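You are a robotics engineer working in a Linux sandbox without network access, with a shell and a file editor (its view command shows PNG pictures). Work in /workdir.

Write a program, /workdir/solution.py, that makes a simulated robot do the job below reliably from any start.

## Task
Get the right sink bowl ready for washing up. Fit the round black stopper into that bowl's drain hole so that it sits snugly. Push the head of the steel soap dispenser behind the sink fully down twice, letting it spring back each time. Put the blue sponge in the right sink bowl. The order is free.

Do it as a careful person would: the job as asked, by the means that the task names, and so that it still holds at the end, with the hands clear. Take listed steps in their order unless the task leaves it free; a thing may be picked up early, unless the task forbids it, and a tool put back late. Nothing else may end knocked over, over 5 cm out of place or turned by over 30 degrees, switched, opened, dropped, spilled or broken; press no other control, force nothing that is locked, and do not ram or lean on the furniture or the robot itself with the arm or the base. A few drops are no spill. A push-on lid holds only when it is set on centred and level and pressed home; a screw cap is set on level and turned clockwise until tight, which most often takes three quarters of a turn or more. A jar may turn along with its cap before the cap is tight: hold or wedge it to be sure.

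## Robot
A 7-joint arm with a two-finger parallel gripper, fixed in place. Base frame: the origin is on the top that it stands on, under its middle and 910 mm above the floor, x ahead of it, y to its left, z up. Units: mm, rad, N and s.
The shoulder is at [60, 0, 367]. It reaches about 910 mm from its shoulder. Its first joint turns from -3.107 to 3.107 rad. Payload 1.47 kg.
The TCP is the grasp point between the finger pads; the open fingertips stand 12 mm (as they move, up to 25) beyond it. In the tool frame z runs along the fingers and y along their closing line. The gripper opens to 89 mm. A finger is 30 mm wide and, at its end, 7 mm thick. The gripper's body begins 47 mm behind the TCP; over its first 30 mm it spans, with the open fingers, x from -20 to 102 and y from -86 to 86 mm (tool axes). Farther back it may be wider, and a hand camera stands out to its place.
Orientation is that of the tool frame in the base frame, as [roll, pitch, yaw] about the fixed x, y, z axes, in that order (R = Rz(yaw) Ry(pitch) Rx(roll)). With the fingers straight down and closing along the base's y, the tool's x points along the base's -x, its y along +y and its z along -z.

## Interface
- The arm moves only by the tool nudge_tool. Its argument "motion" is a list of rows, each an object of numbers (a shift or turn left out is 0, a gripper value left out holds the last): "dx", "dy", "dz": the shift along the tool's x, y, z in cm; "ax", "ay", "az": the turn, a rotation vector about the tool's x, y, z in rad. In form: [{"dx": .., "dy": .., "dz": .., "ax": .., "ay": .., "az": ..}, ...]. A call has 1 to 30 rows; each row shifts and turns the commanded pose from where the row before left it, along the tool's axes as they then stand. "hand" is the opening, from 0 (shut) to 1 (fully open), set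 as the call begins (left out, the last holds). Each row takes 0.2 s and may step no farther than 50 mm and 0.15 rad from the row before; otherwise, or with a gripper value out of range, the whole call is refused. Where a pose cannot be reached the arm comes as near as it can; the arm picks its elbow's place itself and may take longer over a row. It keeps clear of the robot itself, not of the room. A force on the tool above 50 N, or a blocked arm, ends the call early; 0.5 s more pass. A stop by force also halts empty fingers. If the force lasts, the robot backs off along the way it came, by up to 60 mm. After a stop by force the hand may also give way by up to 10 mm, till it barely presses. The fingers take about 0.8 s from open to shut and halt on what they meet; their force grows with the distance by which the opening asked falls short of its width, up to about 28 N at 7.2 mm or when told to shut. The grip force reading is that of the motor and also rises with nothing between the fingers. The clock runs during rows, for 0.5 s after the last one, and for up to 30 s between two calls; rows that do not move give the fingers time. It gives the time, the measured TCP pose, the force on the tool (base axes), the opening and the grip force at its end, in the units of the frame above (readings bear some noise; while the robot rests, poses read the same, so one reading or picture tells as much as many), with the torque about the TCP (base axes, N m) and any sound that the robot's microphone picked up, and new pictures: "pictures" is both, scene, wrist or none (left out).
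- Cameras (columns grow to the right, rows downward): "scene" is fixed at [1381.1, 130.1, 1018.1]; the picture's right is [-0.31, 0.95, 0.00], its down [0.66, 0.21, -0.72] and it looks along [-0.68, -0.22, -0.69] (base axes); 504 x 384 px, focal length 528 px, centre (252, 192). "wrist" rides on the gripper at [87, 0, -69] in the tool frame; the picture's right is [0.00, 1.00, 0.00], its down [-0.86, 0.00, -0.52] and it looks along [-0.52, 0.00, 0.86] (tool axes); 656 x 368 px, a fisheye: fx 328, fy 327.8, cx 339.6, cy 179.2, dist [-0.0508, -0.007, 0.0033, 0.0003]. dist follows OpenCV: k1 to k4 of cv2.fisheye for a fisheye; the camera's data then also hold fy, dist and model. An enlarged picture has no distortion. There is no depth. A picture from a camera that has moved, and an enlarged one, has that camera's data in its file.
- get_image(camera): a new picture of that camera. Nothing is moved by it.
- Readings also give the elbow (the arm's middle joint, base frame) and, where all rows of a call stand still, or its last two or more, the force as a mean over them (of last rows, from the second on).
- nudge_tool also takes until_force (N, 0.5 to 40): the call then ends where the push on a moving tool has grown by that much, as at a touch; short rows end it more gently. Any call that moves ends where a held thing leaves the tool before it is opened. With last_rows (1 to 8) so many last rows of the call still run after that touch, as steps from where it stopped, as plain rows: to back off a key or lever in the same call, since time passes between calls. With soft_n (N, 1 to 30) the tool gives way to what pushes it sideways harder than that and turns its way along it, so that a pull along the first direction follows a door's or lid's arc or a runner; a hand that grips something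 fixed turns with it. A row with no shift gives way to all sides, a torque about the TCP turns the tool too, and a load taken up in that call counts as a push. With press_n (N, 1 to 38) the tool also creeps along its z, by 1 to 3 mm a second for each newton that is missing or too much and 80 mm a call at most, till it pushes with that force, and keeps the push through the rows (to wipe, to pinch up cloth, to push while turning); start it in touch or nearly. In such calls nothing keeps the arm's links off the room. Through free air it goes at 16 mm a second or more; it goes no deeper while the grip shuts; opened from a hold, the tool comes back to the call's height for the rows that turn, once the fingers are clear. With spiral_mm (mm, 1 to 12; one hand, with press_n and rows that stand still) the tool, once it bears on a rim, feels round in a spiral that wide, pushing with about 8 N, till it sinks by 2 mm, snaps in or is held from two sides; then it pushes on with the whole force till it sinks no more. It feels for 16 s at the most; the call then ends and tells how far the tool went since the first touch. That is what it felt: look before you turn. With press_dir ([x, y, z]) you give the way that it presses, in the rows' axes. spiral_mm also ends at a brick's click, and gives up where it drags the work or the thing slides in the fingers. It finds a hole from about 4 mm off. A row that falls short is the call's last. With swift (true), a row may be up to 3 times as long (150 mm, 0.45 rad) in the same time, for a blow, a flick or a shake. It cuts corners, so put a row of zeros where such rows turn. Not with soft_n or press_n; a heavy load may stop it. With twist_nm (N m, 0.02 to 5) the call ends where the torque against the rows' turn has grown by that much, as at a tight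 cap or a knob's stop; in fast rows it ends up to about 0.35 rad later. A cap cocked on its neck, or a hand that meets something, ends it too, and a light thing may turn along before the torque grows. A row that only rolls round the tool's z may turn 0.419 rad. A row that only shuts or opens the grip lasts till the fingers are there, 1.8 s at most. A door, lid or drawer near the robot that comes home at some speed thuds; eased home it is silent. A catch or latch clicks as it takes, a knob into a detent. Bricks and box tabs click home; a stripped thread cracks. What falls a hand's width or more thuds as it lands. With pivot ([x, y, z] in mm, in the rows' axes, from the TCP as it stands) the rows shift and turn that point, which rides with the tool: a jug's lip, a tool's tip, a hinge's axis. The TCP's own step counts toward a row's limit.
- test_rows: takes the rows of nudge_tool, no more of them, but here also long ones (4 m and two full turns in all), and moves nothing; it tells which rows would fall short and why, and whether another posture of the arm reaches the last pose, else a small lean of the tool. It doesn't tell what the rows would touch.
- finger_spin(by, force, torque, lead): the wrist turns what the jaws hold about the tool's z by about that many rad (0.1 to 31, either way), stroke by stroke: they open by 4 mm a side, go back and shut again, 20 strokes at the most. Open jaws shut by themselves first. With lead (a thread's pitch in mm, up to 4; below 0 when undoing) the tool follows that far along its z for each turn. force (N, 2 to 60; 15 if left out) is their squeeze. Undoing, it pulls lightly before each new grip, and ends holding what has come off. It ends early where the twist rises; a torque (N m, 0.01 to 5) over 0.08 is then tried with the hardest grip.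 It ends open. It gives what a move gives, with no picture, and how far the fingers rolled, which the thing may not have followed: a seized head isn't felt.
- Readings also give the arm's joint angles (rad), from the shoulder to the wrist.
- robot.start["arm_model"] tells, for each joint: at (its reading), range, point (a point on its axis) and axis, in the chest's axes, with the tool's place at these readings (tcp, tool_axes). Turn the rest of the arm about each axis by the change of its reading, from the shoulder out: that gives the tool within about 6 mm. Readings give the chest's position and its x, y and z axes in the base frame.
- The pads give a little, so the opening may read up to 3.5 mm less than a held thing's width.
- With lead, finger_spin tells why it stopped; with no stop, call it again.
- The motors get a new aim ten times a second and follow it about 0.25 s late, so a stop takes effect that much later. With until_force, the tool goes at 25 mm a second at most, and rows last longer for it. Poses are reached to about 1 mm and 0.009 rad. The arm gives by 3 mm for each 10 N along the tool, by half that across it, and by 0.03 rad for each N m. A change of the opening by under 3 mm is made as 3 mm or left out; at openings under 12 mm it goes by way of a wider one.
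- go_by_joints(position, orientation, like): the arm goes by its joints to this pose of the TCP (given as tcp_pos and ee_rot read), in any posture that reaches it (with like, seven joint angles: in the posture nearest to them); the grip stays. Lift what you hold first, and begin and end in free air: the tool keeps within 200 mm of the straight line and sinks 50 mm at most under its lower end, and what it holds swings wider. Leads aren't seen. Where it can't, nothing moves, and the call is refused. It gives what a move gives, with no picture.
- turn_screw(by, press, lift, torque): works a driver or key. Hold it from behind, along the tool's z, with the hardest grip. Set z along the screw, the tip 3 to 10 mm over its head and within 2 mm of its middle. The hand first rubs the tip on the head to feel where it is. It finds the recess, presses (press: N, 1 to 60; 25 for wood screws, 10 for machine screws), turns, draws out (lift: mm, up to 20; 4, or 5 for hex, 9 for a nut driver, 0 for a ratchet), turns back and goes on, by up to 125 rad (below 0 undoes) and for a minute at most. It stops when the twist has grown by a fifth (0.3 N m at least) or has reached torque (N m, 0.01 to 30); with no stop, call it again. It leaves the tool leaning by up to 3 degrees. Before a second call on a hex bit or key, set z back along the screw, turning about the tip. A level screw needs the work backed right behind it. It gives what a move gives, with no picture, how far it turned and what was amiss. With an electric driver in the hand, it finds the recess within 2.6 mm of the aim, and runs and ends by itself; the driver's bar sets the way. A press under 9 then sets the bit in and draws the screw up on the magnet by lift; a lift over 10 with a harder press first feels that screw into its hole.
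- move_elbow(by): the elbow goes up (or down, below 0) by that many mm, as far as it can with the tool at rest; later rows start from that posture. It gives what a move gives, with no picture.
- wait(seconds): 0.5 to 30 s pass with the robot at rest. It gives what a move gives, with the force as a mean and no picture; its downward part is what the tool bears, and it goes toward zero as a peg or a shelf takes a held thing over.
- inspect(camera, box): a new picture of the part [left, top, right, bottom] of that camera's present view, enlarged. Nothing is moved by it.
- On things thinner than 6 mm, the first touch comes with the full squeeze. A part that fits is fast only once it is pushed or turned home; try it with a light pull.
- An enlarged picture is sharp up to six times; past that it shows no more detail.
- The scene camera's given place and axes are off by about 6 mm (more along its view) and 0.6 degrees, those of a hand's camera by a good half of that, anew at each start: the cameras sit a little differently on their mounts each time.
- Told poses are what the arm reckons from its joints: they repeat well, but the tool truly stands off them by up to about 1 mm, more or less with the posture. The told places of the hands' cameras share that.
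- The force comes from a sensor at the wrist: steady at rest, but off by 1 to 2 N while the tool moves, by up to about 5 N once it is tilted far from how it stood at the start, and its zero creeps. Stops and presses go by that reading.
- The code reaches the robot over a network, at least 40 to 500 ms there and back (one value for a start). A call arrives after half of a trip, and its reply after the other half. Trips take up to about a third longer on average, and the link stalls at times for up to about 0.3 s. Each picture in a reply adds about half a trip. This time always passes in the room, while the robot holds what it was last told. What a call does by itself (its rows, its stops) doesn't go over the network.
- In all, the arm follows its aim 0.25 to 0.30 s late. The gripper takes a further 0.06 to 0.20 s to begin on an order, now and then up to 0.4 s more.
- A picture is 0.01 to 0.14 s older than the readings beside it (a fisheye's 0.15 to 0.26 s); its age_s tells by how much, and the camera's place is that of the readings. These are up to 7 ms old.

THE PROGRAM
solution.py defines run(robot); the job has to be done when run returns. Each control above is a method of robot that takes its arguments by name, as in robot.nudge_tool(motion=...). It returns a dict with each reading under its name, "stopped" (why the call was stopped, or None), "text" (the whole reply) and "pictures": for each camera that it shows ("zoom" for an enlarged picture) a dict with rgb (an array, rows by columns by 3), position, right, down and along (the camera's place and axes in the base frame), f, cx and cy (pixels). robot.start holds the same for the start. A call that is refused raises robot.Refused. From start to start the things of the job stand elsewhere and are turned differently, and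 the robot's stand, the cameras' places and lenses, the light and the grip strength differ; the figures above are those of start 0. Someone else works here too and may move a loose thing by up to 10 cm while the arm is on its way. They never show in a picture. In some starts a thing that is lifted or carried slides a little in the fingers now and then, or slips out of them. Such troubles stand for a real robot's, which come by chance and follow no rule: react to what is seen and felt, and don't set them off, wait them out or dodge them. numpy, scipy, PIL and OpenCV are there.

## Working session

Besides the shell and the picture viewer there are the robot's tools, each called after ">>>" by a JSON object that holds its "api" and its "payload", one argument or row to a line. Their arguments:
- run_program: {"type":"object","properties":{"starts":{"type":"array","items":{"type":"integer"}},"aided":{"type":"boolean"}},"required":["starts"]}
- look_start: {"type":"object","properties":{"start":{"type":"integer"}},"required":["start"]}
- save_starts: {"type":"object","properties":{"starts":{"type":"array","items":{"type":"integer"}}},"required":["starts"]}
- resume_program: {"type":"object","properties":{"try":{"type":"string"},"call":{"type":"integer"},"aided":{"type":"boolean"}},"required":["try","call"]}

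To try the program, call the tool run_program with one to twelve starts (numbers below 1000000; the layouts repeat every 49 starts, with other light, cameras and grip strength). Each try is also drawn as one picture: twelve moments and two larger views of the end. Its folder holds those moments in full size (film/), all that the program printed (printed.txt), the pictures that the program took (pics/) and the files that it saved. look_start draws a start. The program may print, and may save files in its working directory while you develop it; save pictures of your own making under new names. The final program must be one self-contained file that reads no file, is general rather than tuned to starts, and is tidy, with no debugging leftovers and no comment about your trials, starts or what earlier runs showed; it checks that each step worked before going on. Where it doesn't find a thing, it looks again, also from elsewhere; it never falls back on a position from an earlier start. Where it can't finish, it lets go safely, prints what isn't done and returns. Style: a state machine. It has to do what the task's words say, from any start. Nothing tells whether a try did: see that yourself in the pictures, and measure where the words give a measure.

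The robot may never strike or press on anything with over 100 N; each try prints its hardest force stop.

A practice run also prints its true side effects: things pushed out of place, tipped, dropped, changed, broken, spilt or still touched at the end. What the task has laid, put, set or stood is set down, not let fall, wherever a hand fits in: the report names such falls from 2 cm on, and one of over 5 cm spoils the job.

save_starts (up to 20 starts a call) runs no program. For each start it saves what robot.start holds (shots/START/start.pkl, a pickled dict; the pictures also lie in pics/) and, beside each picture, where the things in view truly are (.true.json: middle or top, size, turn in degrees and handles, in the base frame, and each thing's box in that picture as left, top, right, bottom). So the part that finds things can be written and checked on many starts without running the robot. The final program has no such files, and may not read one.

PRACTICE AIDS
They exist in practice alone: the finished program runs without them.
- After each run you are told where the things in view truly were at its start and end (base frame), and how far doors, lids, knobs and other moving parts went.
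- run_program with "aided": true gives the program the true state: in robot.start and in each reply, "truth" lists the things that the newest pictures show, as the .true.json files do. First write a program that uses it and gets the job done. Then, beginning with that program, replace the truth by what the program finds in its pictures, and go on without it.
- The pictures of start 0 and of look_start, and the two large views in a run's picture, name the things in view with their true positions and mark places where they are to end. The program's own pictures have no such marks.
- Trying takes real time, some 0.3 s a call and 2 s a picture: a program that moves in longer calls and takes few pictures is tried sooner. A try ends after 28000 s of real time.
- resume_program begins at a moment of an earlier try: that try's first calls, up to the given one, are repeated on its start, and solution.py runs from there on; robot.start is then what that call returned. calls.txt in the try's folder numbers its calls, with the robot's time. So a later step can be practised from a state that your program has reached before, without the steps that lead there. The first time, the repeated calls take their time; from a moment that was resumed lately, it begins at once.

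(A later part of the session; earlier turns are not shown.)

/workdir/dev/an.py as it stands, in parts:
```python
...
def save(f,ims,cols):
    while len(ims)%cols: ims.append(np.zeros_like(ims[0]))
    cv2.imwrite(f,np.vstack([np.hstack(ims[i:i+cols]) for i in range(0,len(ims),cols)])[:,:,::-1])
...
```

```bash
cd /workdir && sed -n 420,860p solution.py
```

```text
        if sum(len(ray) for ray in rays) < 20:
            support = 0.0
            break
        state = least_squares(
            lambda values: np.r_[np.concatenate(misses(values, rays)) / (0.25 * width),
                                 values[3:] / (slack, slack, 1.0)],
            state, loss="cauchy", x_scale=[1, 1, 1, 0.02, 0.02, 0.02]).x
        hits = np.abs(np.concatenate(misses(state, rays))) < 0.44 * width
        support = hits.sum() / (len(directions) * len(outlines))
    return Fit(state[:3], axes(state)[:, 2], axes(state)[:, 0], support)


def spot_drains(view):
    """Candidates for the drain: a black hole in a bright flange, down at a bowl's floor."""
    points = grid(np.array([600.0, -150.0, FLANGE_TOP]), 450, 400, 2.0)
    hole, flange = (ring_scores(view, points, 2.0, ring) for ring in (DRAIN_HOLE, DRAIN_FLANGE))
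    return [points[top] for top in peaks(0.6 * hole - 0.4 * flange, 0.55, 3)]


def measure_drain(view, guess):
    points = grid(guess, 90, 90, 1.0)
    for top in peaks(ring_scores(view, points, 1.0, DRAIN_HOLE, faint=0.1), 0.3, 1):
        fit = fit_outlines(view, view.grey, points[top], np.eye(3), [DRAIN_HOLE], 0.01)
        if fit.support > 0.6:
            return fit
    return None


def calibrate(sightings):
    """The drain's place and the camera's mounting error, from (view, fit) of the drain."""
    def misfits(values):
        drain, shift, twist = values[:3], values[3:6], turn(values[6:] / 1000)
        misses = [[(drain[2] - FLANGE_TOP) / 0.7], shift / (3, 3, 5), values[6:] / 5]
        for view, fit in sightings:
            local = view.axes @ (fit.centre - view.origin)
            seen = view.origin + view.axes.T @ (shift + twist @ local)
            normal = view.axes.T @ twist @ view.axes @ fit.normal
            misses += [(seen - drain) / 0.45, normal[:2] / 0.002]
        return np.concatenate(misses)

    start = np.r_[sightings[0][1].centre, np.zeros(6)]
    values = least_squares(misfits, start, loss="soft_l1").x
    return values[:3], np.r_[values[3:6], values[6:] / 1000]


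def surfaces(room, height, step):
    """Grids at a height over the counter and over the right bowl's floor, and where they hold."""
    counter = grid(room.spot(0, 20, height), 460, 340, step)
    floor = grid(at_height(room.middle, BOWL_FLOOR + height), 210, 210, step)
    return (counter, room.inside_bowl(counter) < 10), (floor, room.inside_bowl(floor) > 15)


def spot_stoppers(view, room):
    """Places where the stopper may lie, the likeliest first."""
    found = []
    for points, valid in surfaces(room, STOPPER_HEIGHT, 2.0):
        scores = valid * np.mean([ring_scores(view, points, 2.0, ring) for ring in STOPPER_RINGS], 0)
        found += [(scores[top], points[top]) for top in peaks(scores, 0.3, 3)]
    return [point for _, point in sorted(found, key=lambda peak: -peak[0])]


def measure_rim(view, guess, reach, normal=UP):
    """The stopper's rings, sought within `reach` of a guess; None if nothing fits at all."""
    points = grid(guess, 50 + reach, 50 + reach, 1.0, normal)
    scores = sum(ring_scores(view, points, 1.0, ring, normal) for ring in STOPPER_RINGS)
    near = np.linalg.norm(points - guess, axis=2) <= reach
    fits = [fit_outlines(view, view.shade, points[top], turn(tipping(normal)), STOPPER_RINGS, 0.05)
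            for top in peaks(scores * near, 0.2, 2)]
    return max(fits, key=lambda fit: fit.support, default=None)


def fin_direction(view, fit):
    """The direction of the straight fin across the stopper's cup, and how clearly it shows."""
    frame = turn(tipping(fit.normal))
    angles = np.radians(np.arange(180.0))
    along, across = np.linspace(-20, 20, 80), np.linspace(-2.6, 2.6, 27)
    local = (heading(angles)[:, None, None] * along[:, None, None]
             + heading(angles + np.pi / 2)[:, None, None] * across[:, None])
    strips = view.sample(view.shade, fit.centre + (local - FIN_DEPTH * UP) @ frame.T)
    sideways = np.nan_to_num(gaussian_filter(strips, (0, 1.5, 1.2), order=(0, 0, 1))) / 0.2
    lengthways = np.nan_to_num(gaussian_filter(strips, (0, 0.6, 1.2), order=(0, 1, 0))) / 0.5
    straight = sideways / np.sqrt(sideways ** 2 + 4 * lengthways ** 2 + 0.04 ** 2)
    pieces = (straight.reshape(len(angles), 5, -1, len(across)).mean(2) ** 2).mean(2)
    scores = gaussian_filter1d(np.exp(np.log(pieces + 0.01).mean(1)), 1.5, mode="wrap")
    best = int(scores.argmax())
    rival = np.roll(scores, -best)[20:-20].max()
    return frame @ heading(angles[best]), float(scores[best] / rival)


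def measure_stopper(view, guess, reach=25):
    """The upright stopper with its fin's direction, or None if it is not near the guess."""
    fit = measure_rim(view, guess, reach)
    if fit is None or fit.support < 0.58:
        return None
    fin, clarity = fin_direction(view, fit)
    if clarity < 1.5:
        return None
    sight = view.origin - fit.centre
    centre = fit.centre + RIM_THICKNESS * at_height(sight, 0.0) / sight[2]
    return Fit(centre, UP if fit.normal[2] > np.cos(0.035) else fit.normal, fin, fit.support)


def spot_overturned(view, room, least):
    """The middle of a stopper that lies on its face in the bowl, a plain dark disc; or None."""
    points = grid(at_height(room.middle, FLANGE_TOP + RIM_THICKNESS / 2), 180, 180, 1.5)
    rim, *inner = (ring_scores(view, points, 1.5, ring) for ring in STOPPER_RINGS)
    valid = (room.inside_bowl(points) > 25) & (np.linalg.norm(points - room.drain, axis=2) > 20)
    for top in peaks(valid * (rim - np.maximum(np.mean(inner, 0), 0)), 0.55, 1):
        fit = fit_outlines(view, view.shade, points[top], np.eye(3), STOPPER_RINGS[:1], 0.01)
        if fit.support > least:
            return view.onto(fit.centre, points[top][2])
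    return None


def measure_pump(views, middle, half):
    """The top of the pump's head: a small circle at the same place and height in every view."""
    found = []
    for rise in np.arange(-6.0, 6.1, 2.0) if len(views) > 1 else [0.0]:
        points = grid(middle + rise * UP, half[0], half[1], 0.5)
        each = [ring_scores(view, points, 0.5, PUMP_HEAD, faint=0.02, signed=False) for view in views]
        scores = (np.mean(each, 0) + np.min(each, 0)) / 2
        found += [(scores[top], points[top]) for top in peaks(scores, 0.3, 1)]
    return max(found, key=lambda peak: peak[0])[1] if found else None


def sponge_peaks(view, points, valid):
    """Places of a 2 mm grid with a blue top of the sponge's outline, as (score, point, angle)."""
    plan = view.sample(view.warmth, points)
    edges, angles = edge_field(plan, 0.02), np.arange(36) * np.pi / 36
    scores = np.array([outline_scores(edges, 2.0, SPONGE_TOP, angle) for angle in angles])
    best = scores.max(0) * (valid & (cv2.blur(np.float32(plan < -0.16), (21, 21)) > 0.7))
    return [(best[top], points[top], angles[scores.argmax(0)[top]]) for top in peaks(best, 0.25, 2)]


def spot_sponges(view, room):
    """Places where the sponge may lie, the likeliest first."""
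    found = [peak for points, valid in surfaces(room, SPONGE_HEIGHT, 2.0)
             for peak in sponge_peaks(view, points, valid)]
    return [point for _, point, _ in sorted(found, key=lambda peak: -peak[0])]


def measure_sponge(view, guess):
    """The sponge's top, or None if it is not near the guess."""
    fits = [fit_outlines(view, view.warmth, point, turn(angle * UP), [SPONGE_TOP], 0.1, (8, 5, 3, 2))
            for _, point, angle in sponge_peaks(view, grid(guess, 130, 130, 2.0), True)]
    return max((fit for fit in fits if fit.support > 0.55), key=lambda fit: fit.support, default=None)

# ---------------------------------------------------------------- the arm

class Setback(Exception):
    """A step did not work; the state machine decides how to go on."""


class Arm:
    """Moves the tool to poses in the base frame, and takes pictures."""

    def __init__(self, robot):
        self.robot = robot
        self.mount = np.zeros(6)
        self.read(robot.start)
        self.aim = self.pose        # the commanded pose, from which the next rows start

    def read(self, reply):
        matrix = Rotation.from_euler("xyz", reply["ee_rot"]).as_matrix()
        self.pose = Pose.from_matrix(reply["tcp_pos"], matrix)
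        self.force = np.array(reply.get("mean force", reply["contact_force"]), float)
        self.gap, self.grip = reply["finger_gap"], reply["finger_force"]
        self.stop = reply["stopped"]

    def send(self, poses, **options):
        """Run one row per pose. Returns whether all of them ran."""
        rows, last = [], self.aim
        for pose in poses:
            shift = last.R.T @ (pose.p - last.p) / 10
            twist = Rotation.from_matrix(last.R.T @ pose.R).as_rotvec()
            rows.append(dict(zip(("dx", "dy", "dz", "ax", "ay", "az"), map(float, (*shift, *twist)))))
            last = pose
        self.read(self.robot.nudge_tool(motion=rows, **options))
        self.aim = self.pose if self.stop else last
        return not self.stop

    def follow(self, poses, **options):
        return all(self.send(poses[i:i + 30], **options) for i in range(0, len(poses), 30))

    def move(self, *goals, step=40.0, swing=0.13, **options):
        """Go through poses in free air and come to rest."""
        poses = [pose for a, b in zip((self.aim,) + goals, goals) for pose in a.path(b, step, swing)]
        if not self.follow(poses + [goals[-1]], **options):
            raise Setback(f"a move was cut short ({self.stop})")
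        miss = np.linalg.norm(self.pose.p - self.aim.p)
        self.aim = self.pose if miss > 4 else self.aim.towards(self.pose, 0.4)
        if miss > 10:
            raise Setback("a move fell short")

    def settle(self, goal):
        """Repeat a move until the tool stands within a millimetre of its goal."""
        for _ in range(4):
            self.move(goal, step=20.0)
            if np.linalg.norm(self.pose.p - goal.p) < 1.0:
                return

    def touch(self, goal, force, step=2.0):
        """Go towards a pose until the tool meets something. Returns whether it did."""
        return not self.follow(self.aim.path(goal, step, 0.03), until_force=force)

    def set_gap(self, gap):
        self.send([self.aim] * 3, hand=float(np.clip(gap / FULL_GAP, 0, 1)))

    def rest(self, seconds=0.5):
        """Stand still, and return the mean force on the tool."""
        self.read(self.robot.wait(seconds=seconds))
        return self.force

    def take_posture(self, pose):
        """Go to a pose with the elbow up and the wrist joints near their middles."""
        facing = bearing(pose.p)
        self.read(self.robot.go_by_joints(
            position=pose.p.tolist(), orientation=Rotation.from_matrix(pose.R).as_euler("xyz").tolist(),
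            like=[float(facing), 0.0, 0.0, 1.9, 0.0, 1.3, float(facing - pose.yaw)]))
        self.aim = self.pose

    def seen(self, picture, camera):
        return View(picture, camera, self.mount * (camera == "wrist"))

    def view(self, camera="wrist"):
        return self.seen(self.robot.get_image(camera=camera)["pictures"][camera], camera)

    def zoom(self, point, radius, overview=None):
        """An enlarged picture of what lies within a radius of a point of the present view."""
        overview = overview or self.view()
        box = overview.box(point, radius)
        if box is None:
            return overview
        reply = self.robot.inspect(camera=overview.camera, box=box)
        return self.seen(reply["pictures"]["zoom"], overview.camera)


# ---------------------------------------------------------------- planning

SpongeGrip = namedtuple("SpongeGrip", "pose offset pitch skew")


def fin_poses(stopper, pitch):
    """Both ways to straddle the fin, the hand tipped along it by `pitch`; the plainer first."""
    tilt = turn(tipping(stopper.normal))
    fin = stopper.length @ tilt
    yaw, facing = np.arctan2(fin[1], fin[0]), bearing(stopper.centre)
    sides = sorted((yaw, yaw + np.pi), key=lambda side: abs(wrap(side - facing)))
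    return [in_cup(stopper, Pose.from_matrix(
        stopper.centre, tilt @ Pose(stopper.centre, side, outward(side, pitch)).R)) for side in sides]


def in_cup(stopper, pose):
    """A pose of the same orientation with the straddling fingertips down in the stopper's cup."""
    slant = np.linalg.norm(np.cross(pose.axis, stopper.normal))
    tips = stopper.centre - (CUP_DEPTH - 12 * slant) * stopper.normal
    return pose.at(tips - tip_length(FIN_GAP) * pose.axis)


def seating_lean(room):
    """The least outward lean with which the hand reaches down to the drain."""
    facing = bearing(room.drain)
    for angle in np.arange(0.0, 0.5, 0.02):
        if Pose(room.drain + 8 * UP, facing, outward(facing, angle)).in_reach():
            return float(angle)
    return 0.5


def plan_stopper_drag(stopper, room):
    """A leaning pose in the cup and the shift that brings the stopper into the open, or None."""
    if stopper.centre[2] > 0:
        goal = room.spot(0, min(room.FRONT_STRIP, stopper.centre[1] - room.origin[1] + 20), 0)
        goal[0] = np.clip(stopper.centre[0], 340.0, 700.0)
    else:
        goal = room.spot(-10, 80, 0)
    shift = at_height(goal - stopper.centre, 0.0)
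    leans = [outward(direction, angle) for angle in np.arange(0.0, 0.7, 0.04)
             for direction in (bearing(stopper.centre), np.arctan2(-shift[1], -shift[0]))]
    pose = room.first_free((in_cup(stopper, Pose(base.p, base.yaw, lean))
                            for lean, base in product(leans, fin_poses(stopper, 0.0))), FIN_GAP, -5)
    return None if pose is None or np.linalg.norm(shift) < 5 else (pose, shift)


def plug_pose(point, yaw, pitch, first_pitch):
    """The hand tipped by `pitch`; the pads' corners that were lowest at first flank a point."""
    pose = Pose(point, yaw, outward(yaw, pitch))
    return pose.moved(-pose.R @ (-np.sign(first_pitch) * PAD_CORNER, 0, tip_length(PLUG_WIDTH)))


def plan_stopper_turn(centre, room):
    """The poses in which to take an overturned stopper and to let it go, or None.

    Between the two the hand tips far enough to stand the stopper just past upright on its edge.
    Where it lacks the room for that, it only moves the stopper to a better place.
    """
    hand = hand_spheres(FULL_GAP)
    yaws = bearing(centre) + np.outer((-1, 1), np.arange(0.7, 2.5, 0.12)).ravel()

    def roomiest(poses):
        """Of the poses that do not lay the forearm over the back of the sink."""
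        scored = [(min(room.clearance(pose.moved(rise * UP), hand) for rise in (0, 100, 200)), pose)
                  for pose in poses if pose.in_reach() and pose.axis[1] < 0.6]
        clearance, pose = max(scored, key=lambda score: score[0], default=(0, None))
        return pose if clearance >= 8 else None

    plug = centre + 3.5 * UP
    standing = at_height(room.middle, BOWL_FLOOR + STOPPER_RINGS[0].radius)
    for pitch in (-0.62, -0.55, 0.9, 0.05, 0.2, 0.35, -0.2):
        if abs(pitch) > 0.5:
            second = pitch - np.sign(pitch) * STAND_TURN
            spots = [(standing + np.sign(second) * reach * heading(yaw), yaw)
                     for yaw, reach in product(yaws, (85, 100, 115, 130))]
        else:
            second, spots = pitch, [(room.spot(-10, 85, plug[2]), yaw) for yaw in yaws]
        grip = roomiest(plug_pose(plug, yaw, pitch, pitch) for yaw in yaws)
        release = grip and roomiest(plug_pose(spot, yaw, second, pitch) for spot, yaw in spots)
        if release and not release.resembles(grip):
            return grip, release
    return None


def sponge_pose(top, yaw, offset, pitch, skew=0.0):
    """Fingers across a level sponge's width, `offset` from its middle along the heading `yaw`.

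    The hand is tipped along the fingers' plane by `pitch` and turned off square by `skew`.
    """
    pose = Pose(top, yaw + skew, outward(yaw + skew, pitch))
    tip = tip_length(SPONGE_HOLD.squeeze)
    pad = np.array(list(product(np.linspace(-0.5, 0.5, 9) * FINGER_WIDTH, [0], tip - np.arange(30))))
    pad = pad @ pose.R.T
    lowest = pad[:, 2].min()
    contact = pad[pad[:, 2] < lowest + SPONGE_HEIGHT - 2].mean(0)
    return pose.moved(offset * heading(yaw) - at_height(contact, lowest + SPONGE_HEIGHT - 2))


def sponge_approach(pose):
    """The poses through which the open fingers come down round the sponge."""
    return [pose.moved(20 * UP).backed(35), pose.moved(20 * UP), pose]


def plan_sponge_grip(sponge, room, obstructed):
    """The plainest grip that has room, is in reach and is unlike the obstructed ones; or None."""
    def cost(choice):
        _, offset, pitch, skew = choice
        return abs(offset) / 120 + abs(pitch) + 0.3 * max(-pitch, 0) + 3 * abs(skew)

    yaw = np.arctan2(sponge.length[1], sponge.length[0])
    hand = hand_spheres(FULL_GAP)
    choices = sorted(product((yaw, yaw + np.pi), (0, -10, 10, -20, 20, -28, 28),
                             np.arange(-0.6, 1.06, 0.15), np.arange(-0.45, 0.46, 0.09)), key=cost)
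    for margin in (6.0, 2.0):
        for side, offset, pitch, skew in choices:
            pose = sponge_pose(sponge.centre, side, offset, pitch, skew)
            if (pose.in_reach() and not any(pose.resembles(other) for other in obstructed)
                    and all(room.clearance(stage, hand) >= margin
                            for stage in reversed(sponge_approach(pose)))):
                return SpongeGrip(pose, offset, pitch, skew)
    return None


def plan_sponge_drag(sponge, room):
    """Shut fingertips on the sponge's top and the shift that brings it into the open, or None."""
    goal = room.spot(70, -190, 0) if sponge.centre[2] > 0 else room.spot(-10, 60, 0)
    towards = at_height(goal - sponge.centre, 0.0)
    shift = unit(towards) * min(np.linalg.norm(towards), 55.0)
    directions = np.arctan2(-shift[1], -shift[0]), bearing(sponge.centre)
    poses = (Pose(sponge.centre + offset * sponge.length, yaw, outward(away, lean)).backed(tip_length(0))
             for lean, offset, away, yaw in product(np.arange(0.0, 0.8, 0.15), (0, -30, 30), directions,
                                                    np.arange(-6, 6) * np.pi / 6))
    hand = hand_spheres(0.0)
    return next(((pose, shift) for pose in poses
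                 if all(stage.in_reach() and room.clearance(stage, hand) >= 10
                        for stage in (pose, pose.moved(shift)))), None)


def plan_sponge_rest(room, grip, yaw_now):
    """Where to lay the held sponge flat on the bowl's floor beside the drain: (pose, top) or None.

    Where the bowl has no room for the grip's pitch, the sponge swivels flat between the pads.
    """
    footprint = np.array(list(product(np.linspace(-0.5, 0.5, 7) * SPONGE_LENGTH,
                                      np.linspace(-0.5, 0.5, 3) * SPONGE_WIDTH, [3 - SPONGE_HEIGHT])))
    spots = []
    for x, y, yaw in product(range(-96, 101, 8), range(-16, 131, 8), np.arange(-12, 12) * np.pi / 12):
        top = room.spot(x, y, BOWL_FLOOR + SPONGE_HEIGHT)
        outline = top + footprint @ turn(yaw * UP).T
        free = min(room.inside_bowl(outline).min() + 5,
                   np.linalg.norm(outline[:, :2] - room.drain[:2], axis=1).min() - 45)
        if free >= 5:
            spots.append((abs(yaw - yaw_now) - min(free, 16) / 4, top, yaw))
    spots.sort(key=lambda spot: spot[0])
    hand = hand_spheres(SPONGE_HOLD.release)
    for swivel in (0.0, 0.1, 0.2, 0.3, 0.45, 0.6, 0.75, 0.9):
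        for _, top, yaw in spots:
            pitch = grip.pitch - np.copysign(swivel, grip.pitch)
            pose = sponge_pose(top, yaw, grip.offset, pitch, grip.skew)
            if pose.in_reach() and all(room.clearance(pose.moved(rise * UP), hand) >= 10
                                       for rise in (0, 40, 120, 240)):
                return pose, top
    return None


# ---------------------------------------------------------------- the job

class Job:
    """The state machine. Each state does one step, checks it and names the next state."""

    # Part of the job: (the state that begins it, how often it may be begun).
    PARTS = {"stopper": ("find_stopper", 10), "pump": ("find_pump", 4), "sponge": ("find_sponge", 10)}

    def __init__(self, robot):
        self.robot = robot
        self.arm = Arm(robot)
        self.room = None
        self.begun = Counter()
        self.done = set()
        self.last_seen = {}             # thing: where to look for it first
        self.hold = None                # on the thing in the fingers
        self.stopper = self.overturned = self.sponge = None
        self.stopper_in_hand = None     # its centre in the tool frame
        self.sponge_grip = None
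        self.obstructed = []            # grips of the sponge on the way to which the arm was stopped
        self.centrings = self.presses = 0

    def run(self):
        state = "take_posture"
        while state:
            try:
                state = getattr(self, state)()
            except (Setback, ValueError, self.robot.Refused) as setback:
                print(f"{state}: {setback}")
                state = {"withdraw": None, "recover": "next_part"}.get(state, "recover")
        self.report()

    def report(self):
        left = {"stopper": "the stopper is not seated in the drain",
                "pump": f"the soap pump was pressed home {self.presses} of 2 times",
                "sponge": "the sponge is not set down in the right bowl"}
        for part, text in left.items():
            if part not in self.done:
                print("Not done:", text)
```

```bash
cd /workdir && sed -n 860,1301p solution.py
```

```text
                print("Not done:", text)
        if self.done == set(left):
            print("Done: the stopper is seated, the pump pressed twice, the sponge in the bowl.")

    # ---- shared moves

    def travel(self, goal, gap=None):
        """Go to a pose round the fittings, setting the opening on the way."""
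        options = {} if gap is None else {"hand": gap / FULL_GAP}
        self.arm.move(*self.room.route(self.arm.aim, goal, max(gap or 0, self.arm.gap)), **options)

    def look_at(self, target, distance, yaw, radius=0.0):
        """Take a steep, open view of a point with the hand camera, as near a heading as it can be."""
        choices = sorted(product(np.arange(-3.0, 3.1, 0.5), (0.0, 0.15, 0.3, 0.45, 0.6), (0, 60, 140)),
                         key=lambda choice: abs(choice[0]) + 3 * choice[1] + choice[2] / 50)
        poses = [viewpoint(target, distance + farther, yaw + off, outward(bearing(target), lean))
                 for off, lean, farther in choices]
        pose = self.room.first_free((pose for spread in (radius, radius / 2, 0.0) for pose in poses
                                     if self.room.in_sight(pose.eye(), target, spread)), FULL_GAP, 18)
        if pose is None:
            raise Setback("there is no place from which to look")
        self.travel(pose, FULL_GAP)
        return self.arm.view()

    def search(self, thing, places):
        """Pictures in which to seek a loose thing: its last place, the given ones, the room."""
        last = self.last_seen.pop(thing, None)
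        if last is not None:
            yield self.look_at(last, 340, self.arm.aim.yaw, 60)
        for place, yaw in places:
            yield self.look_at(place, 450, yaw)
        self.travel(Pose(self.room.spot(-180, 0, 400), 0.0))
        yield self.arm.view("scene")

    def take(self, hold):
        self.arm.set_gap(hold.squeeze)
        self.hold = hold
        self.check_hold()

    def still_holding(self):
        return self.hold.least < self.arm.gap < self.hold.most and self.arm.grip > 1.5

    def check_hold(self):
        if not self.still_holding():
            raise Setback(f"the {self.hold.thing} is not between the fingers")

    def let_go(self):
        self.arm.set_gap(self.hold.release)
        self.hold = None

    # ---- getting the bearings

    def take_posture(self):
        self.arm.move(self.arm.aim.at((360, -40, 480)))
        self.arm.take_posture(Pose((380, 60, 440), np.pi / 2))
        return "next_part"

    def next_part(self):
        if self.room is None:
            self.begun["drain"] += 1
            return "find_drain" if self.begun["drain"] <= 3 else None
        for part, (state, tries) in self.PARTS.items():
            if part not in self.done and self.begun[part] < tries:
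                self.begun[part] += 1
                return state
        return "withdraw"

    def find_drain(self):
        """Find the right bowl's drain, and calibrate the hand camera on it from three sides."""
        arm = self.arm
        for place in ((380, 60, 440), (440, -20, 480), (340, -60, 500)):
            arm.move(Pose(place, np.pi / 2))
            for guess in spot_drains(arm.view()) or spot_drains(arm.view("scene")):
                arm.move(viewpoint(guess, 640, np.pi / 2).moved((-70, 0, 0)))
                drain = measure_drain(arm.zoom(guess, 110), guess)
                if drain is not None:
                    return self.calibrate_on(at_height(drain.centre, FLANGE_TOP))
        raise Setback("no drain was seen")

    def calibrate_on(self, guess):
        self.room, sightings = Room(guess), []
        self.arm.mount = np.zeros(6)
        for distance, yaw in ((380, 1.5), (300, 0.0), (300, -1.6), (220, -1.6)):
            view = self.arm.zoom(guess, 75, self.look_at(guess, distance, yaw, 50))
            drain = measure_drain(view, guess)
            if drain is not None:
                sightings.append((view, drain))
        if len(sightings) < 3:
            self.travel(Pose(self.room.spot(-120, 100, 440), np.pi / 2))
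            self.room = None
            raise Setback("the drain did not show from enough sides")
        drain, self.arm.mount = calibrate(sightings)
        self.room = Room(drain)
        return "next_part"

    # ---- the stopper

    def find_stopper(self):
        room = self.room
        places = [(room.spot(-40, 230, 0), 1.5), (room.spot(0, 30, -150), 1.5),
                  (room.spot(-40, 200, 0), -1.5), (room.spot(0, 30, -150), -1.5),
                  (room.spot(-180, 100, 0), 0.0)]
        for view in self.search("stopper", places):
            guesses = spot_stoppers(view, room)[:3] + [room.seat]
            rims = (measure_rim(self.arm.zoom(guess, 85, view), guess, 25)
                    for guess in guesses if view.box(guess, 85))
            rim = next((rim for rim in rims if rim and rim.support > 0.5), None)
            self.stopper = rim and self.examine_stopper(rim.centre)
            if self.stopper:
                self.last_seen["stopper"] = self.stopper.centre
                return "grip_stopper"
            self.overturned = self.examine_overturned(spot_overturned(view, room, 0.3))
            if self.overturned is not None:
                self.last_seen["stopper"] = self.overturned
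                return "turn_stopper"
        self.begun["stopper"] += 4
        raise Setback("the stopper was not seen")

    def examine_stopper(self, guess):
        """The stopper's pose from close by, or None if it is not near the guess."""
        for distance, side in ((200, 0.0), (220, 1.2)):
            view = self.look_at(guess, distance, bearing(guess) + side, 45)
            stopper = measure_stopper(self.arm.zoom(guess, 72, view), guess)
            if stopper is not None:
                return stopper
        return None

    def examine_overturned(self, guess):
        """The middle of a stopper that lies on its face near a guess, from close by, or None."""
        if guess is None:
            return None
        view = self.look_at(guess, 260, np.pi / 2, 45)
        return spot_overturned(self.arm.zoom(guess, 72, view), self.room, 0.55)

    def turn_stopper(self):
        """Stand a stopper that lies on its face on its edge, and let it tip onto its base."""
        arm, plan = self.arm, plan_stopper_turn(self.overturned, self.room)
        if plan is None:
            raise Setback("there is no room to turn the stopper over")
        grip, release = plan
        self.travel(grip.moved(30 * UP), FULL_GAP)
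        arm.settle(grip.moved(20 * UP))
        if arm.touch(grip, 4.0) and arm.pose.p[2] - grip.p[2] > 5:
            raise Setback("the fingers did not get round the stopper")
        self.take(PLUG_HOLD)
        upright = Pose(at_height(self.room.middle, BOWL_FLOOR + 110), grip.yaw)
        arm.move(arm.aim.moved(50 * UP), upright, Pose(upright.p, release.yaw), release.moved(25 * UP),
                 step=15.0, swing=0.1)
        arm.touch(release.moved(-10 * UP), 3.0)
        self.let_go()
        arm.move(arm.aim.moved(20 * UP).backed(15), arm.aim.moved(100 * UP), step=8.0)
        self.last_seen["stopper"] = self.room.ground(release.p)
        return "next_part"

    def enter_cup(self, pose):
        """Lower the straddling fingers into the stopper's cup, after a last look at it."""
        arm, stopper = self.arm, self.stopper
        self.travel(pose.backed(45), FIN_GAP)
        rim = measure_rim(arm.zoom(stopper.centre, 62), stopper.centre, 8, stopper.normal)
        if rim is None or rim.support < 0.4 or np.linalg.norm(rim.centre - stopper.centre) > 6:
            raise Setback("the stopper is no longer where it was")
        along, across = pose.R[:, 0], pose.R[:, 1]
        pose = pose.moved(0.5 * ((rim.centre - stopper.centre) @ across) * across)
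        for shift in (0 * along, 2 * along, -2 * along, 1.6 * across, -1.6 * across):
            arm.settle(pose.moved(shift).backed(14))
            arm.touch(pose.moved(shift).backed(-5), 3.5, step=1.2)
            if (pose.p - arm.pose.p) @ pose.axis < 3.5:
                return
            arm.move(arm.aim.backed(8))
        raise Setback("the fingers did not get into the stopper's cup")

    def pinch_fin(self):
        arm = self.arm
        self.take(FIN_HOLD)
        self.stopper_in_hand = (self.stopper.centre - arm.pose.p) @ arm.pose.R * (1, 0, 1)

    def grip_stopper(self):
        pose = self.room.first_free(fin_poses(self.stopper, seating_lean(self.room)), FIN_GAP, -5)
        if pose is None:
            return "drag_stopper"
        self.enter_cup(pose)
        self.pinch_fin()
        self.arm.move(self.arm.aim.moved(20 * UP), step=8.0)
        self.check_hold()
        return "carry_stopper"

    def drag_stopper(self):
        """Slide a stopper that cannot be gripped where it lies to a place where it can."""
        arm, plan = self.arm, plan_stopper_drag(self.stopper, self.room)
        if plan is None:
            raise Setback("the stopper lies out of reach")
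        pose, shift = plan
        self.enter_cup(pose)
        arm.move(arm.aim.moved(2.5 * UP))           # off the cup's bottom
        arm.touch(arm.aim.moved(shift), 12.0, step=5.0)
        self.last_seen["stopper"] = self.stopper.centre + at_height(arm.pose.p - pose.p, 0.0)
        arm.move(arm.aim.backed(40), step=10.0)
        return "next_part"

    def seating_pose(self, yaw):
        """The tool's pose that has the held stopper level in its seat."""
        pose = Pose(self.room.seat, yaw, outward(yaw, seating_lean(self.room)))
        return pose.moved(-pose.R @ self.stopper_in_hand)

    def carry_stopper(self):
        """Turn it low over the counter, cross the bowl's edge squarely and go down to the drain."""
        arm, room = self.arm, self.room
        start, facing = arm.aim, bearing(room.drain)
        swing = 0.0 if seating_lean(room) else 2.0
        over = self.seating_pose(np.clip(start.yaw, facing - swing, facing + swing)).moved(22 * UP)
        stops = []
        if start.p[2] > 0:
            edge = start.p
            if edge[0] > room.origin[0] + 90:       # keeps away from the other bowl
                stops.append(start.at(room.spot(edge[0] - room.origin[0] - 20, room.FRONT_STRIP, edge[2])))
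                edge = room.spot(50, room.FRONT_STRIP, edge[2])
            inside = np.clip(edge, room.spot(-60, -40, 0), room.spot(60, 115, edge[2]))
            stops += [over.at(edge), over.at(inside)]
        arm.move(*stops, over, step=30.0, swing=0.11)
        self.check_hold()
        return "seat_stopper"

    def seat_stopper(self):
        """Lower it into the drain, feeling for the hole if it stands on the edge."""
        arm = self.arm
        seat = self.seating_pose(arm.aim.yaw)
        arm.settle(seat.moved(18 * UP))
        arm.touch(seat.moved(-6 * UP), 5.0, step=1.5)
        if arm.pose.p[2] - seat.p[2] > 3:
            self.check_hold()
            arm.send([arm.aim] * 5, press_n=10.0, spiral_mm=7.0, press_dir=(-arm.aim.R[2]).tolist())
            arm.aim = arm.pose
        return "press_stopper"

    def press_stopper(self):
        """Press it home, ease it to the middle of its play in the drain, and let go."""
        arm = self.arm
        self.check_hold()
        arm.touch(arm.aim.moved(-16 * UP), 16.0, step=0.8)
        seat = self.seating_pose(arm.aim.yaw)
        arm.settle(seat.at(at_height(seat.p, arm.pose.p[2] + 0.4)))
        self.let_go()
        self.last_seen["stopper"] = self.room.seat
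        arm.move(arm.aim.backed(30), step=8.0)
        return "check_stopper"

    def check_stopper(self):
        """See that it lies level, at its full depth and in the middle of the drain."""
        seat = self.room.seat
        self.done.discard("stopper")
        self.stopper = stopper = self.examine_stopper(seat)
        if stopper is None or stopper.centre[2] > seat[2] + 3 or level_distance(stopper.centre, seat) > 7:
            raise Setback("the stopper does not sit in the drain")
        level = stopper.normal[2] > np.cos(0.05)
        if (level_distance(stopper.centre, seat) > 2.2 or not level) and self.centrings < 3:
            return "centre_stopper"
        if not level:
            raise Setback("the stopper sits crooked in the drain")
        self.done.add("stopper")
        return "next_part"

    def centre_stopper(self):
        """Slide a stopper that sits to one side of the drain to its middle."""
        arm, room = self.arm, self.room
        self.centrings += 1
        self.last_seen["stopper"] = room.seat
        pose = room.first_free(fin_poses(self.stopper, seating_lean(room)), FIN_GAP, -5)
        if pose is None:
            return "drag_stopper"
        self.enter_cup(pose)
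        self.pinch_fin()
        arm.settle(self.seating_pose(arm.aim.yaw).moved(3 * UP))
        return "press_stopper"

    # ---- the soap pump

    def find_pump(self):
        """Find the pump's head on the strip behind the bowl, from two sides."""
        middle = self.room.spot(0, -225, PUMP_HEIGHT)
        turned = 0.3 * (self.begun["pump"] - 1)
        views = [self.arm.zoom(middle, 140, self.look_at(middle, 250, yaw))
                 for yaw in (np.pi / 2 - turned, -np.pi / 2 + turned)]
        self.room.pump = measure_pump(views, middle, (150, 60))
        if self.room.pump is None:
            raise Setback("the soap pump was not seen")
        return "press_pump" if self.presses < 2 else "check_pump"

    def press_pump(self):
        """Push the head down with the shut fingers until it comes to its hard stop."""
        arm, head = self.arm, self.room.pump
        facing = bearing(head)
        poses = (Pose(head, facing, outward(facing, lean)).backed(tip_length(0))
                 for lean in np.arange(0.0, 0.5, 0.02))
        top = next((pose for pose in poses if pose.in_reach()), None)
        if top is None:
            raise Setback("the soap pump is out of reach")
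        self.travel(top.moved(30 * UP), 0.0)
        arm.settle(top.moved(8 * UP))
        zero, trace, bottomed = arm.rest(), [], False
        push, depth = np.zeros(3), -8.0
        while not bottomed and depth < PUMP_STROKE + 8 and len(trace) < 30:
            step = np.clip(min(max(PUMP_STROKE - depth, 3.0), (43 - push[2]) / 3.5), 1.0, 10.0)
            goal = arm.aim.moved(at_height(0.08 * push, -step))     # gives way to a sideways push
            if not arm.follow(arm.aim.path(goal, 3.5, 0.1) + [goal] * 2):
                break
            push, depth = arm.force - zero, top.p[2] - arm.pose.p[2]
            trace.append((push[2], depth))
            stalled = any(push[2] - force > 8 and depth - deep < 0.9 for force, deep in trace)
            bottomed = push[2] > 40 or stalled and depth > PUMP_STROKE / 2
        arm.move(top.moved(30 * UP), step=6.0)
        if not bottomed or abs(depth - PUMP_STROKE) > 6:
            raise Setback("the pump's head did not go down to its stop")
        self.presses += 1
        return "check_pump"

    def check_pump(self):
        """See that the head has sprung back to its full height."""
        head = self.room.pump
        view = self.look_at(head, 230, -np.pi / 2)
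        for _ in range(3):
            seen = measure_pump([self.arm.zoom(head, 45, view)], head, (25, 25))
            if seen is not None and level_distance(seen, head) < 2.5:
                break
            self.arm.rest(1.5)
        else:
            raise Setback("the pump's head was not seen back up")
        if self.presses < 2:
            return "press_pump"
        self.done.add("pump")
        return "next_part"

    # ---- the sponge

    def find_sponge(self):
        room = self.room
        places = [(room.spot(40, -150, 0), -1.5), (room.spot(0, 30, -150), 1.5),
                  (room.spot(60, -120, 0), 1.5), (room.spot(0, 30, -150), -1.5),
                  (room.spot(-150, 0, 0), 0.0)]
        for view in self.search("sponge", places):
            for guess in spot_sponges(view, room)[:2]:
                self.sponge = self.examine_sponge(guess)
                if self.sponge:
                    self.last_seen["sponge"] = self.sponge.centre
                    return "grip_sponge"
        self.begun["sponge"] += 4
        raise Setback("the sponge was not seen")

    def examine_sponge(self, guess):
        """The sponge's top from close by, or None if it is not near the guess."""
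        for yaw in (self.arm.aim.yaw, self.arm.aim.yaw + 2.0):
            view = self.look_at(guess, 290, yaw, 60)
            sponge = measure_sponge(self.arm.zoom(guess, 115, view), guess)
            if sponge is not None:
                flat = SPONGE_HEIGHT + (0.0 if sponge.centre[2] > -20 else BOWL_FLOOR)
                height = max(flat, sponge.centre[2] - 5)
                return sponge._replace(centre=view.onto(sponge.centre, height))
        return None

    def grip_sponge(self):
        arm, sponge = self.arm, self.sponge
        self.sponge_grip = plan_sponge_grip(sponge, self.room, self.obstructed)
        if self.sponge_grip is None:
            return "drag_sponge"
        ready, above, pose = sponge_approach(self.sponge_grip.pose)
        self.travel(ready, FULL_GAP)
        view = arm.view()
        again = measure_sponge(view, sponge.centre)
        if again is None or level_distance(view.onto(again.centre, sponge.centre[2]), sponge.centre) > 7:
            raise Setback("the sponge is no longer where it was")
        if not arm.follow(arm.aim.path(above, 15.0, 0.1)) or arm.touch(pose, 5.0, step=4.0):
            if arm.pose.p[2] - pose.p[2] > 6:
                self.obstructed.append(pose)
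                raise Setback("the arm met something on its way to the sponge")
        self.take(SPONGE_HOLD)
        arm.move(arm.aim.moved(18 * UP), step=7.0)
        self.check_hold()
        return "carry_sponge"

    def drag_sponge(self):
        """Slide a sponge that cannot be gripped where it lies to a place where it can."""
        arm, plan = self.arm, plan_sponge_drag(self.sponge, self.room)
        if plan is None:
            raise Setback("there is no room to grip the sponge")
        pose, shift = plan
        self.travel(pose.moved(30 * UP), 0.0)
        arm.touch(pose.moved(-10 * UP), 4.0, step=2.0)
        arm.touch(arm.aim.moved(shift - 2 * UP), 15.0, step=5.0)
        self.last_seen["sponge"] = self.sponge.centre + shift
        arm.move(arm.aim.moved(40 * UP), step=10.0)
        return "next_part"

    def carry_sponge(self):
        """Carry it over the bowl, lower it onto the floor and let go of it there."""
        arm, room = self.arm, self.room
        plan = plan_sponge_rest(room, self.sponge_grip, arm.aim.yaw)
        if plan is None:
            raise Setback("there is no room to lay the sponge down")
        (rest, top), start = plan, arm.aim
        if start.p[2] > 0:
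            over = room.spot(0, 10, 60)
            stops = [start.moved((0, 100, 10)), start.at(over), rest.at(over), rest.at(at_height(rest.p, 20))]
        else:
            stops = room.route(start, rest.moved(18 * UP), SPONGE_HOLD.squeeze)[:-1]
        arm.move(*stops, rest.moved(18 * UP), step=22.0, swing=0.1)
        arm.touch(rest.moved(-1.0 * UP), 10.0, step=4.0)
        self.check_hold()
        self.let_go()
        self.last_seen["sponge"] = top
        arm.move(arm.aim.moved(60 * UP), step=15.0)
        return "check_sponge"

    def check_sponge(self):
        sponge = self.examine_sponge(self.last_seen["sponge"])
        if sponge is None or sponge.centre[2] > BOWL_FLOOR + SPONGE_WIDTH:
            raise Setback("the sponge does not lie on the bowl's floor")
        self.done.add("sponge")
        return "check_stopper" if "stopper" in self.done else "next_part"

    # ---- endings

    def recover(self):
        """After a setback, set down what is still held, and get clear."""
        arm, room = self.arm, self.room
        arm.rest(1.0)
        arm.aim = arm.pose
        if self.hold:
            ground = room.ground(arm.pose.p)
            self.last_seen[self.hold.thing] = ground + 20 * UP
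            if self.still_holding():
                arm.touch(arm.aim.at(ground + 10 * UP), 6.0, step=5.0)
            self.let_go()
        if room is not None:
            arm.move(arm.aim.backed(25), step=10.0)
        return "next_part"

    def withdraw(self):
        self.travel(Pose(self.room.spot(-140, 60, 330), 0.0), FULL_GAP)
        return None


def run(robot):
    Job(robot).run()
```

```bash
cd /workdir && python3 - <<'E'
from PIL import Image, ImageDraw
import glob
names=['033_zoom','046_wrist','050_zoom','063_wrist','068_zoom','080_wrist','086_zoom','098_wrist','104_zoom','120_wrist','124_zoom','216_zoom']
W,H=400,260
s=Image.new('RGB',(W*4,H*3))
for i,n in enumerate(names):
    im=Image.open(f'runs/034_start318/pics/{n}.png').convert('RGB'); im.thumbnail((W,H))
    ImageDraw.Draw(im).text((4,4),n,fill=(255,255,0))
    s.paste(im,((i%4)*W,(i//4)*H))
s.save('/tmp/s318.png')
W,H=330,330
s=Image.new('RGB',(W*4,H*3))
for i,d in enumerate(sorted(glob.glob('runs/034_start*'))):
    f=sorted(glob.glob(d+'/pics/*_zoom.png'))[-1]
    im=Image.open(f).convert('RGB'); im.thumbnail((W,H))
    ImageDraw.Draw(im).text((4,4),d[-3:],fill=(255,255,0))
    s.paste(im,((i%4)*W,(i//4)*H))
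s.save('/tmp/ends034.png')
E
```

```text
(no output)
```

View /tmp/s318.png

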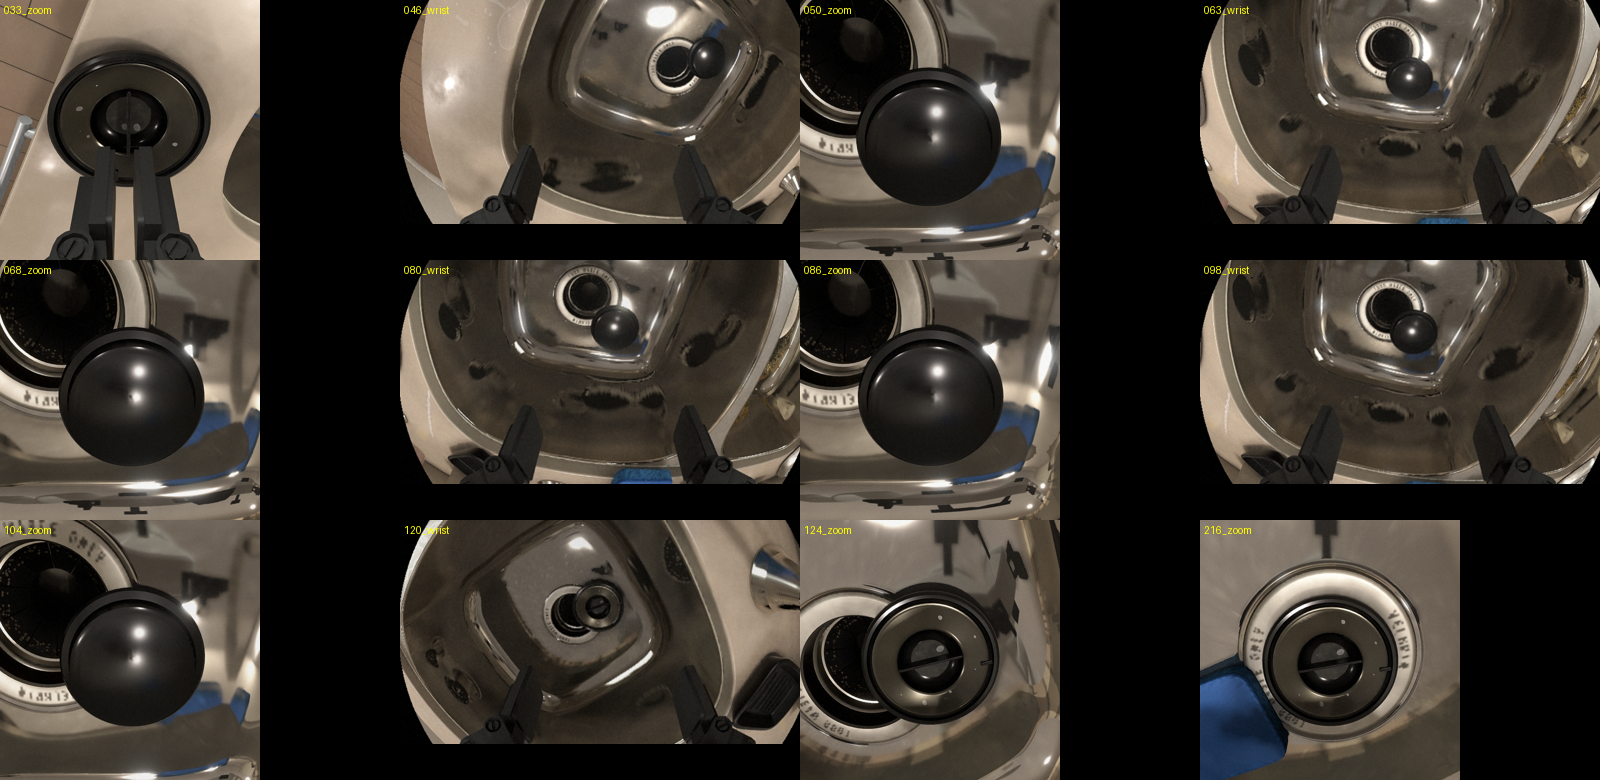

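View /tmp/ends034.png

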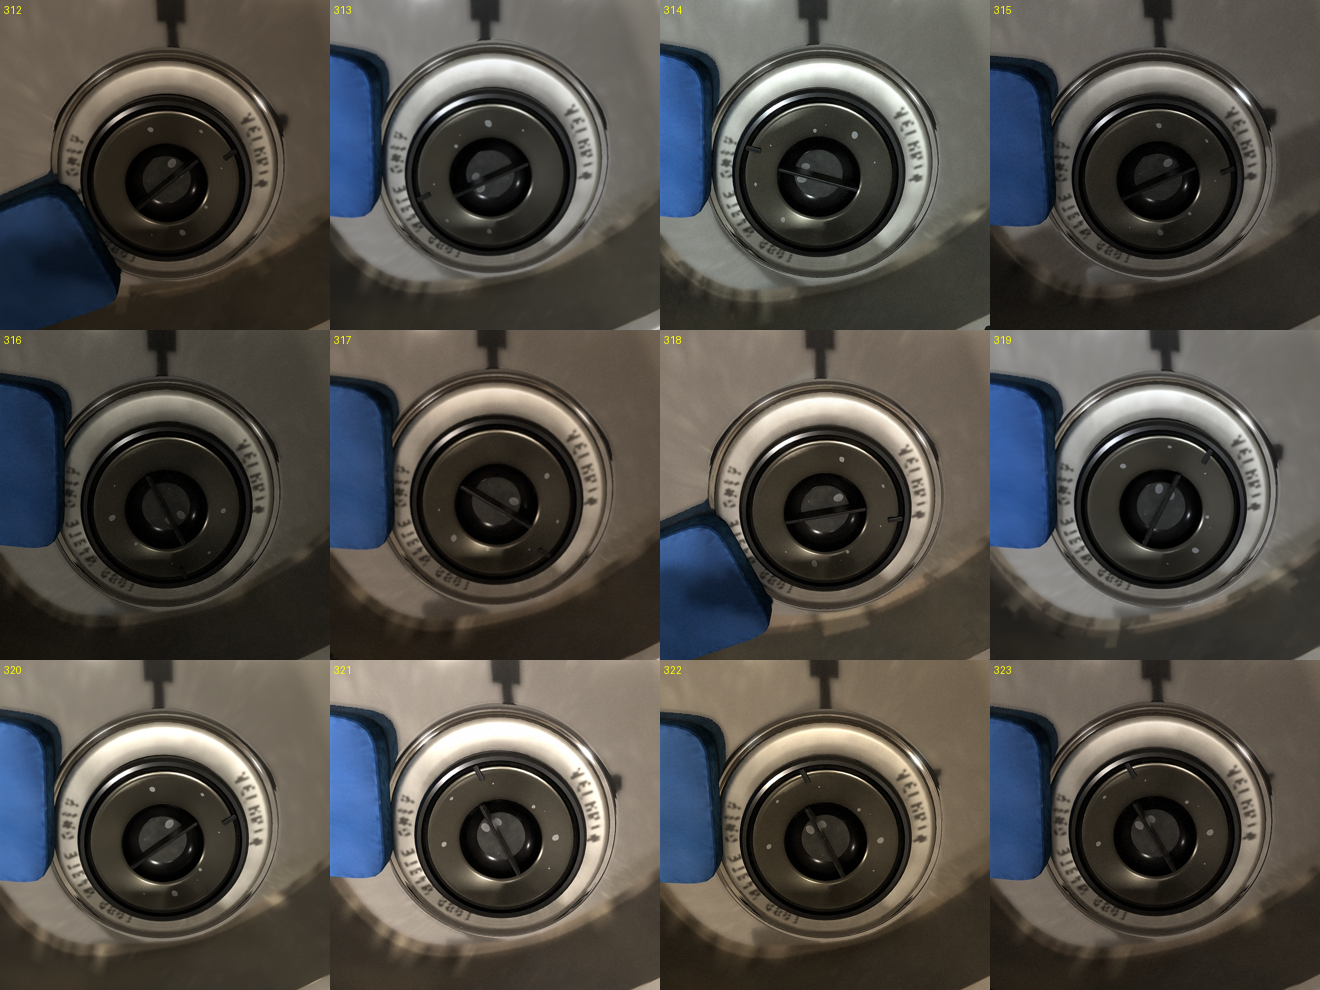

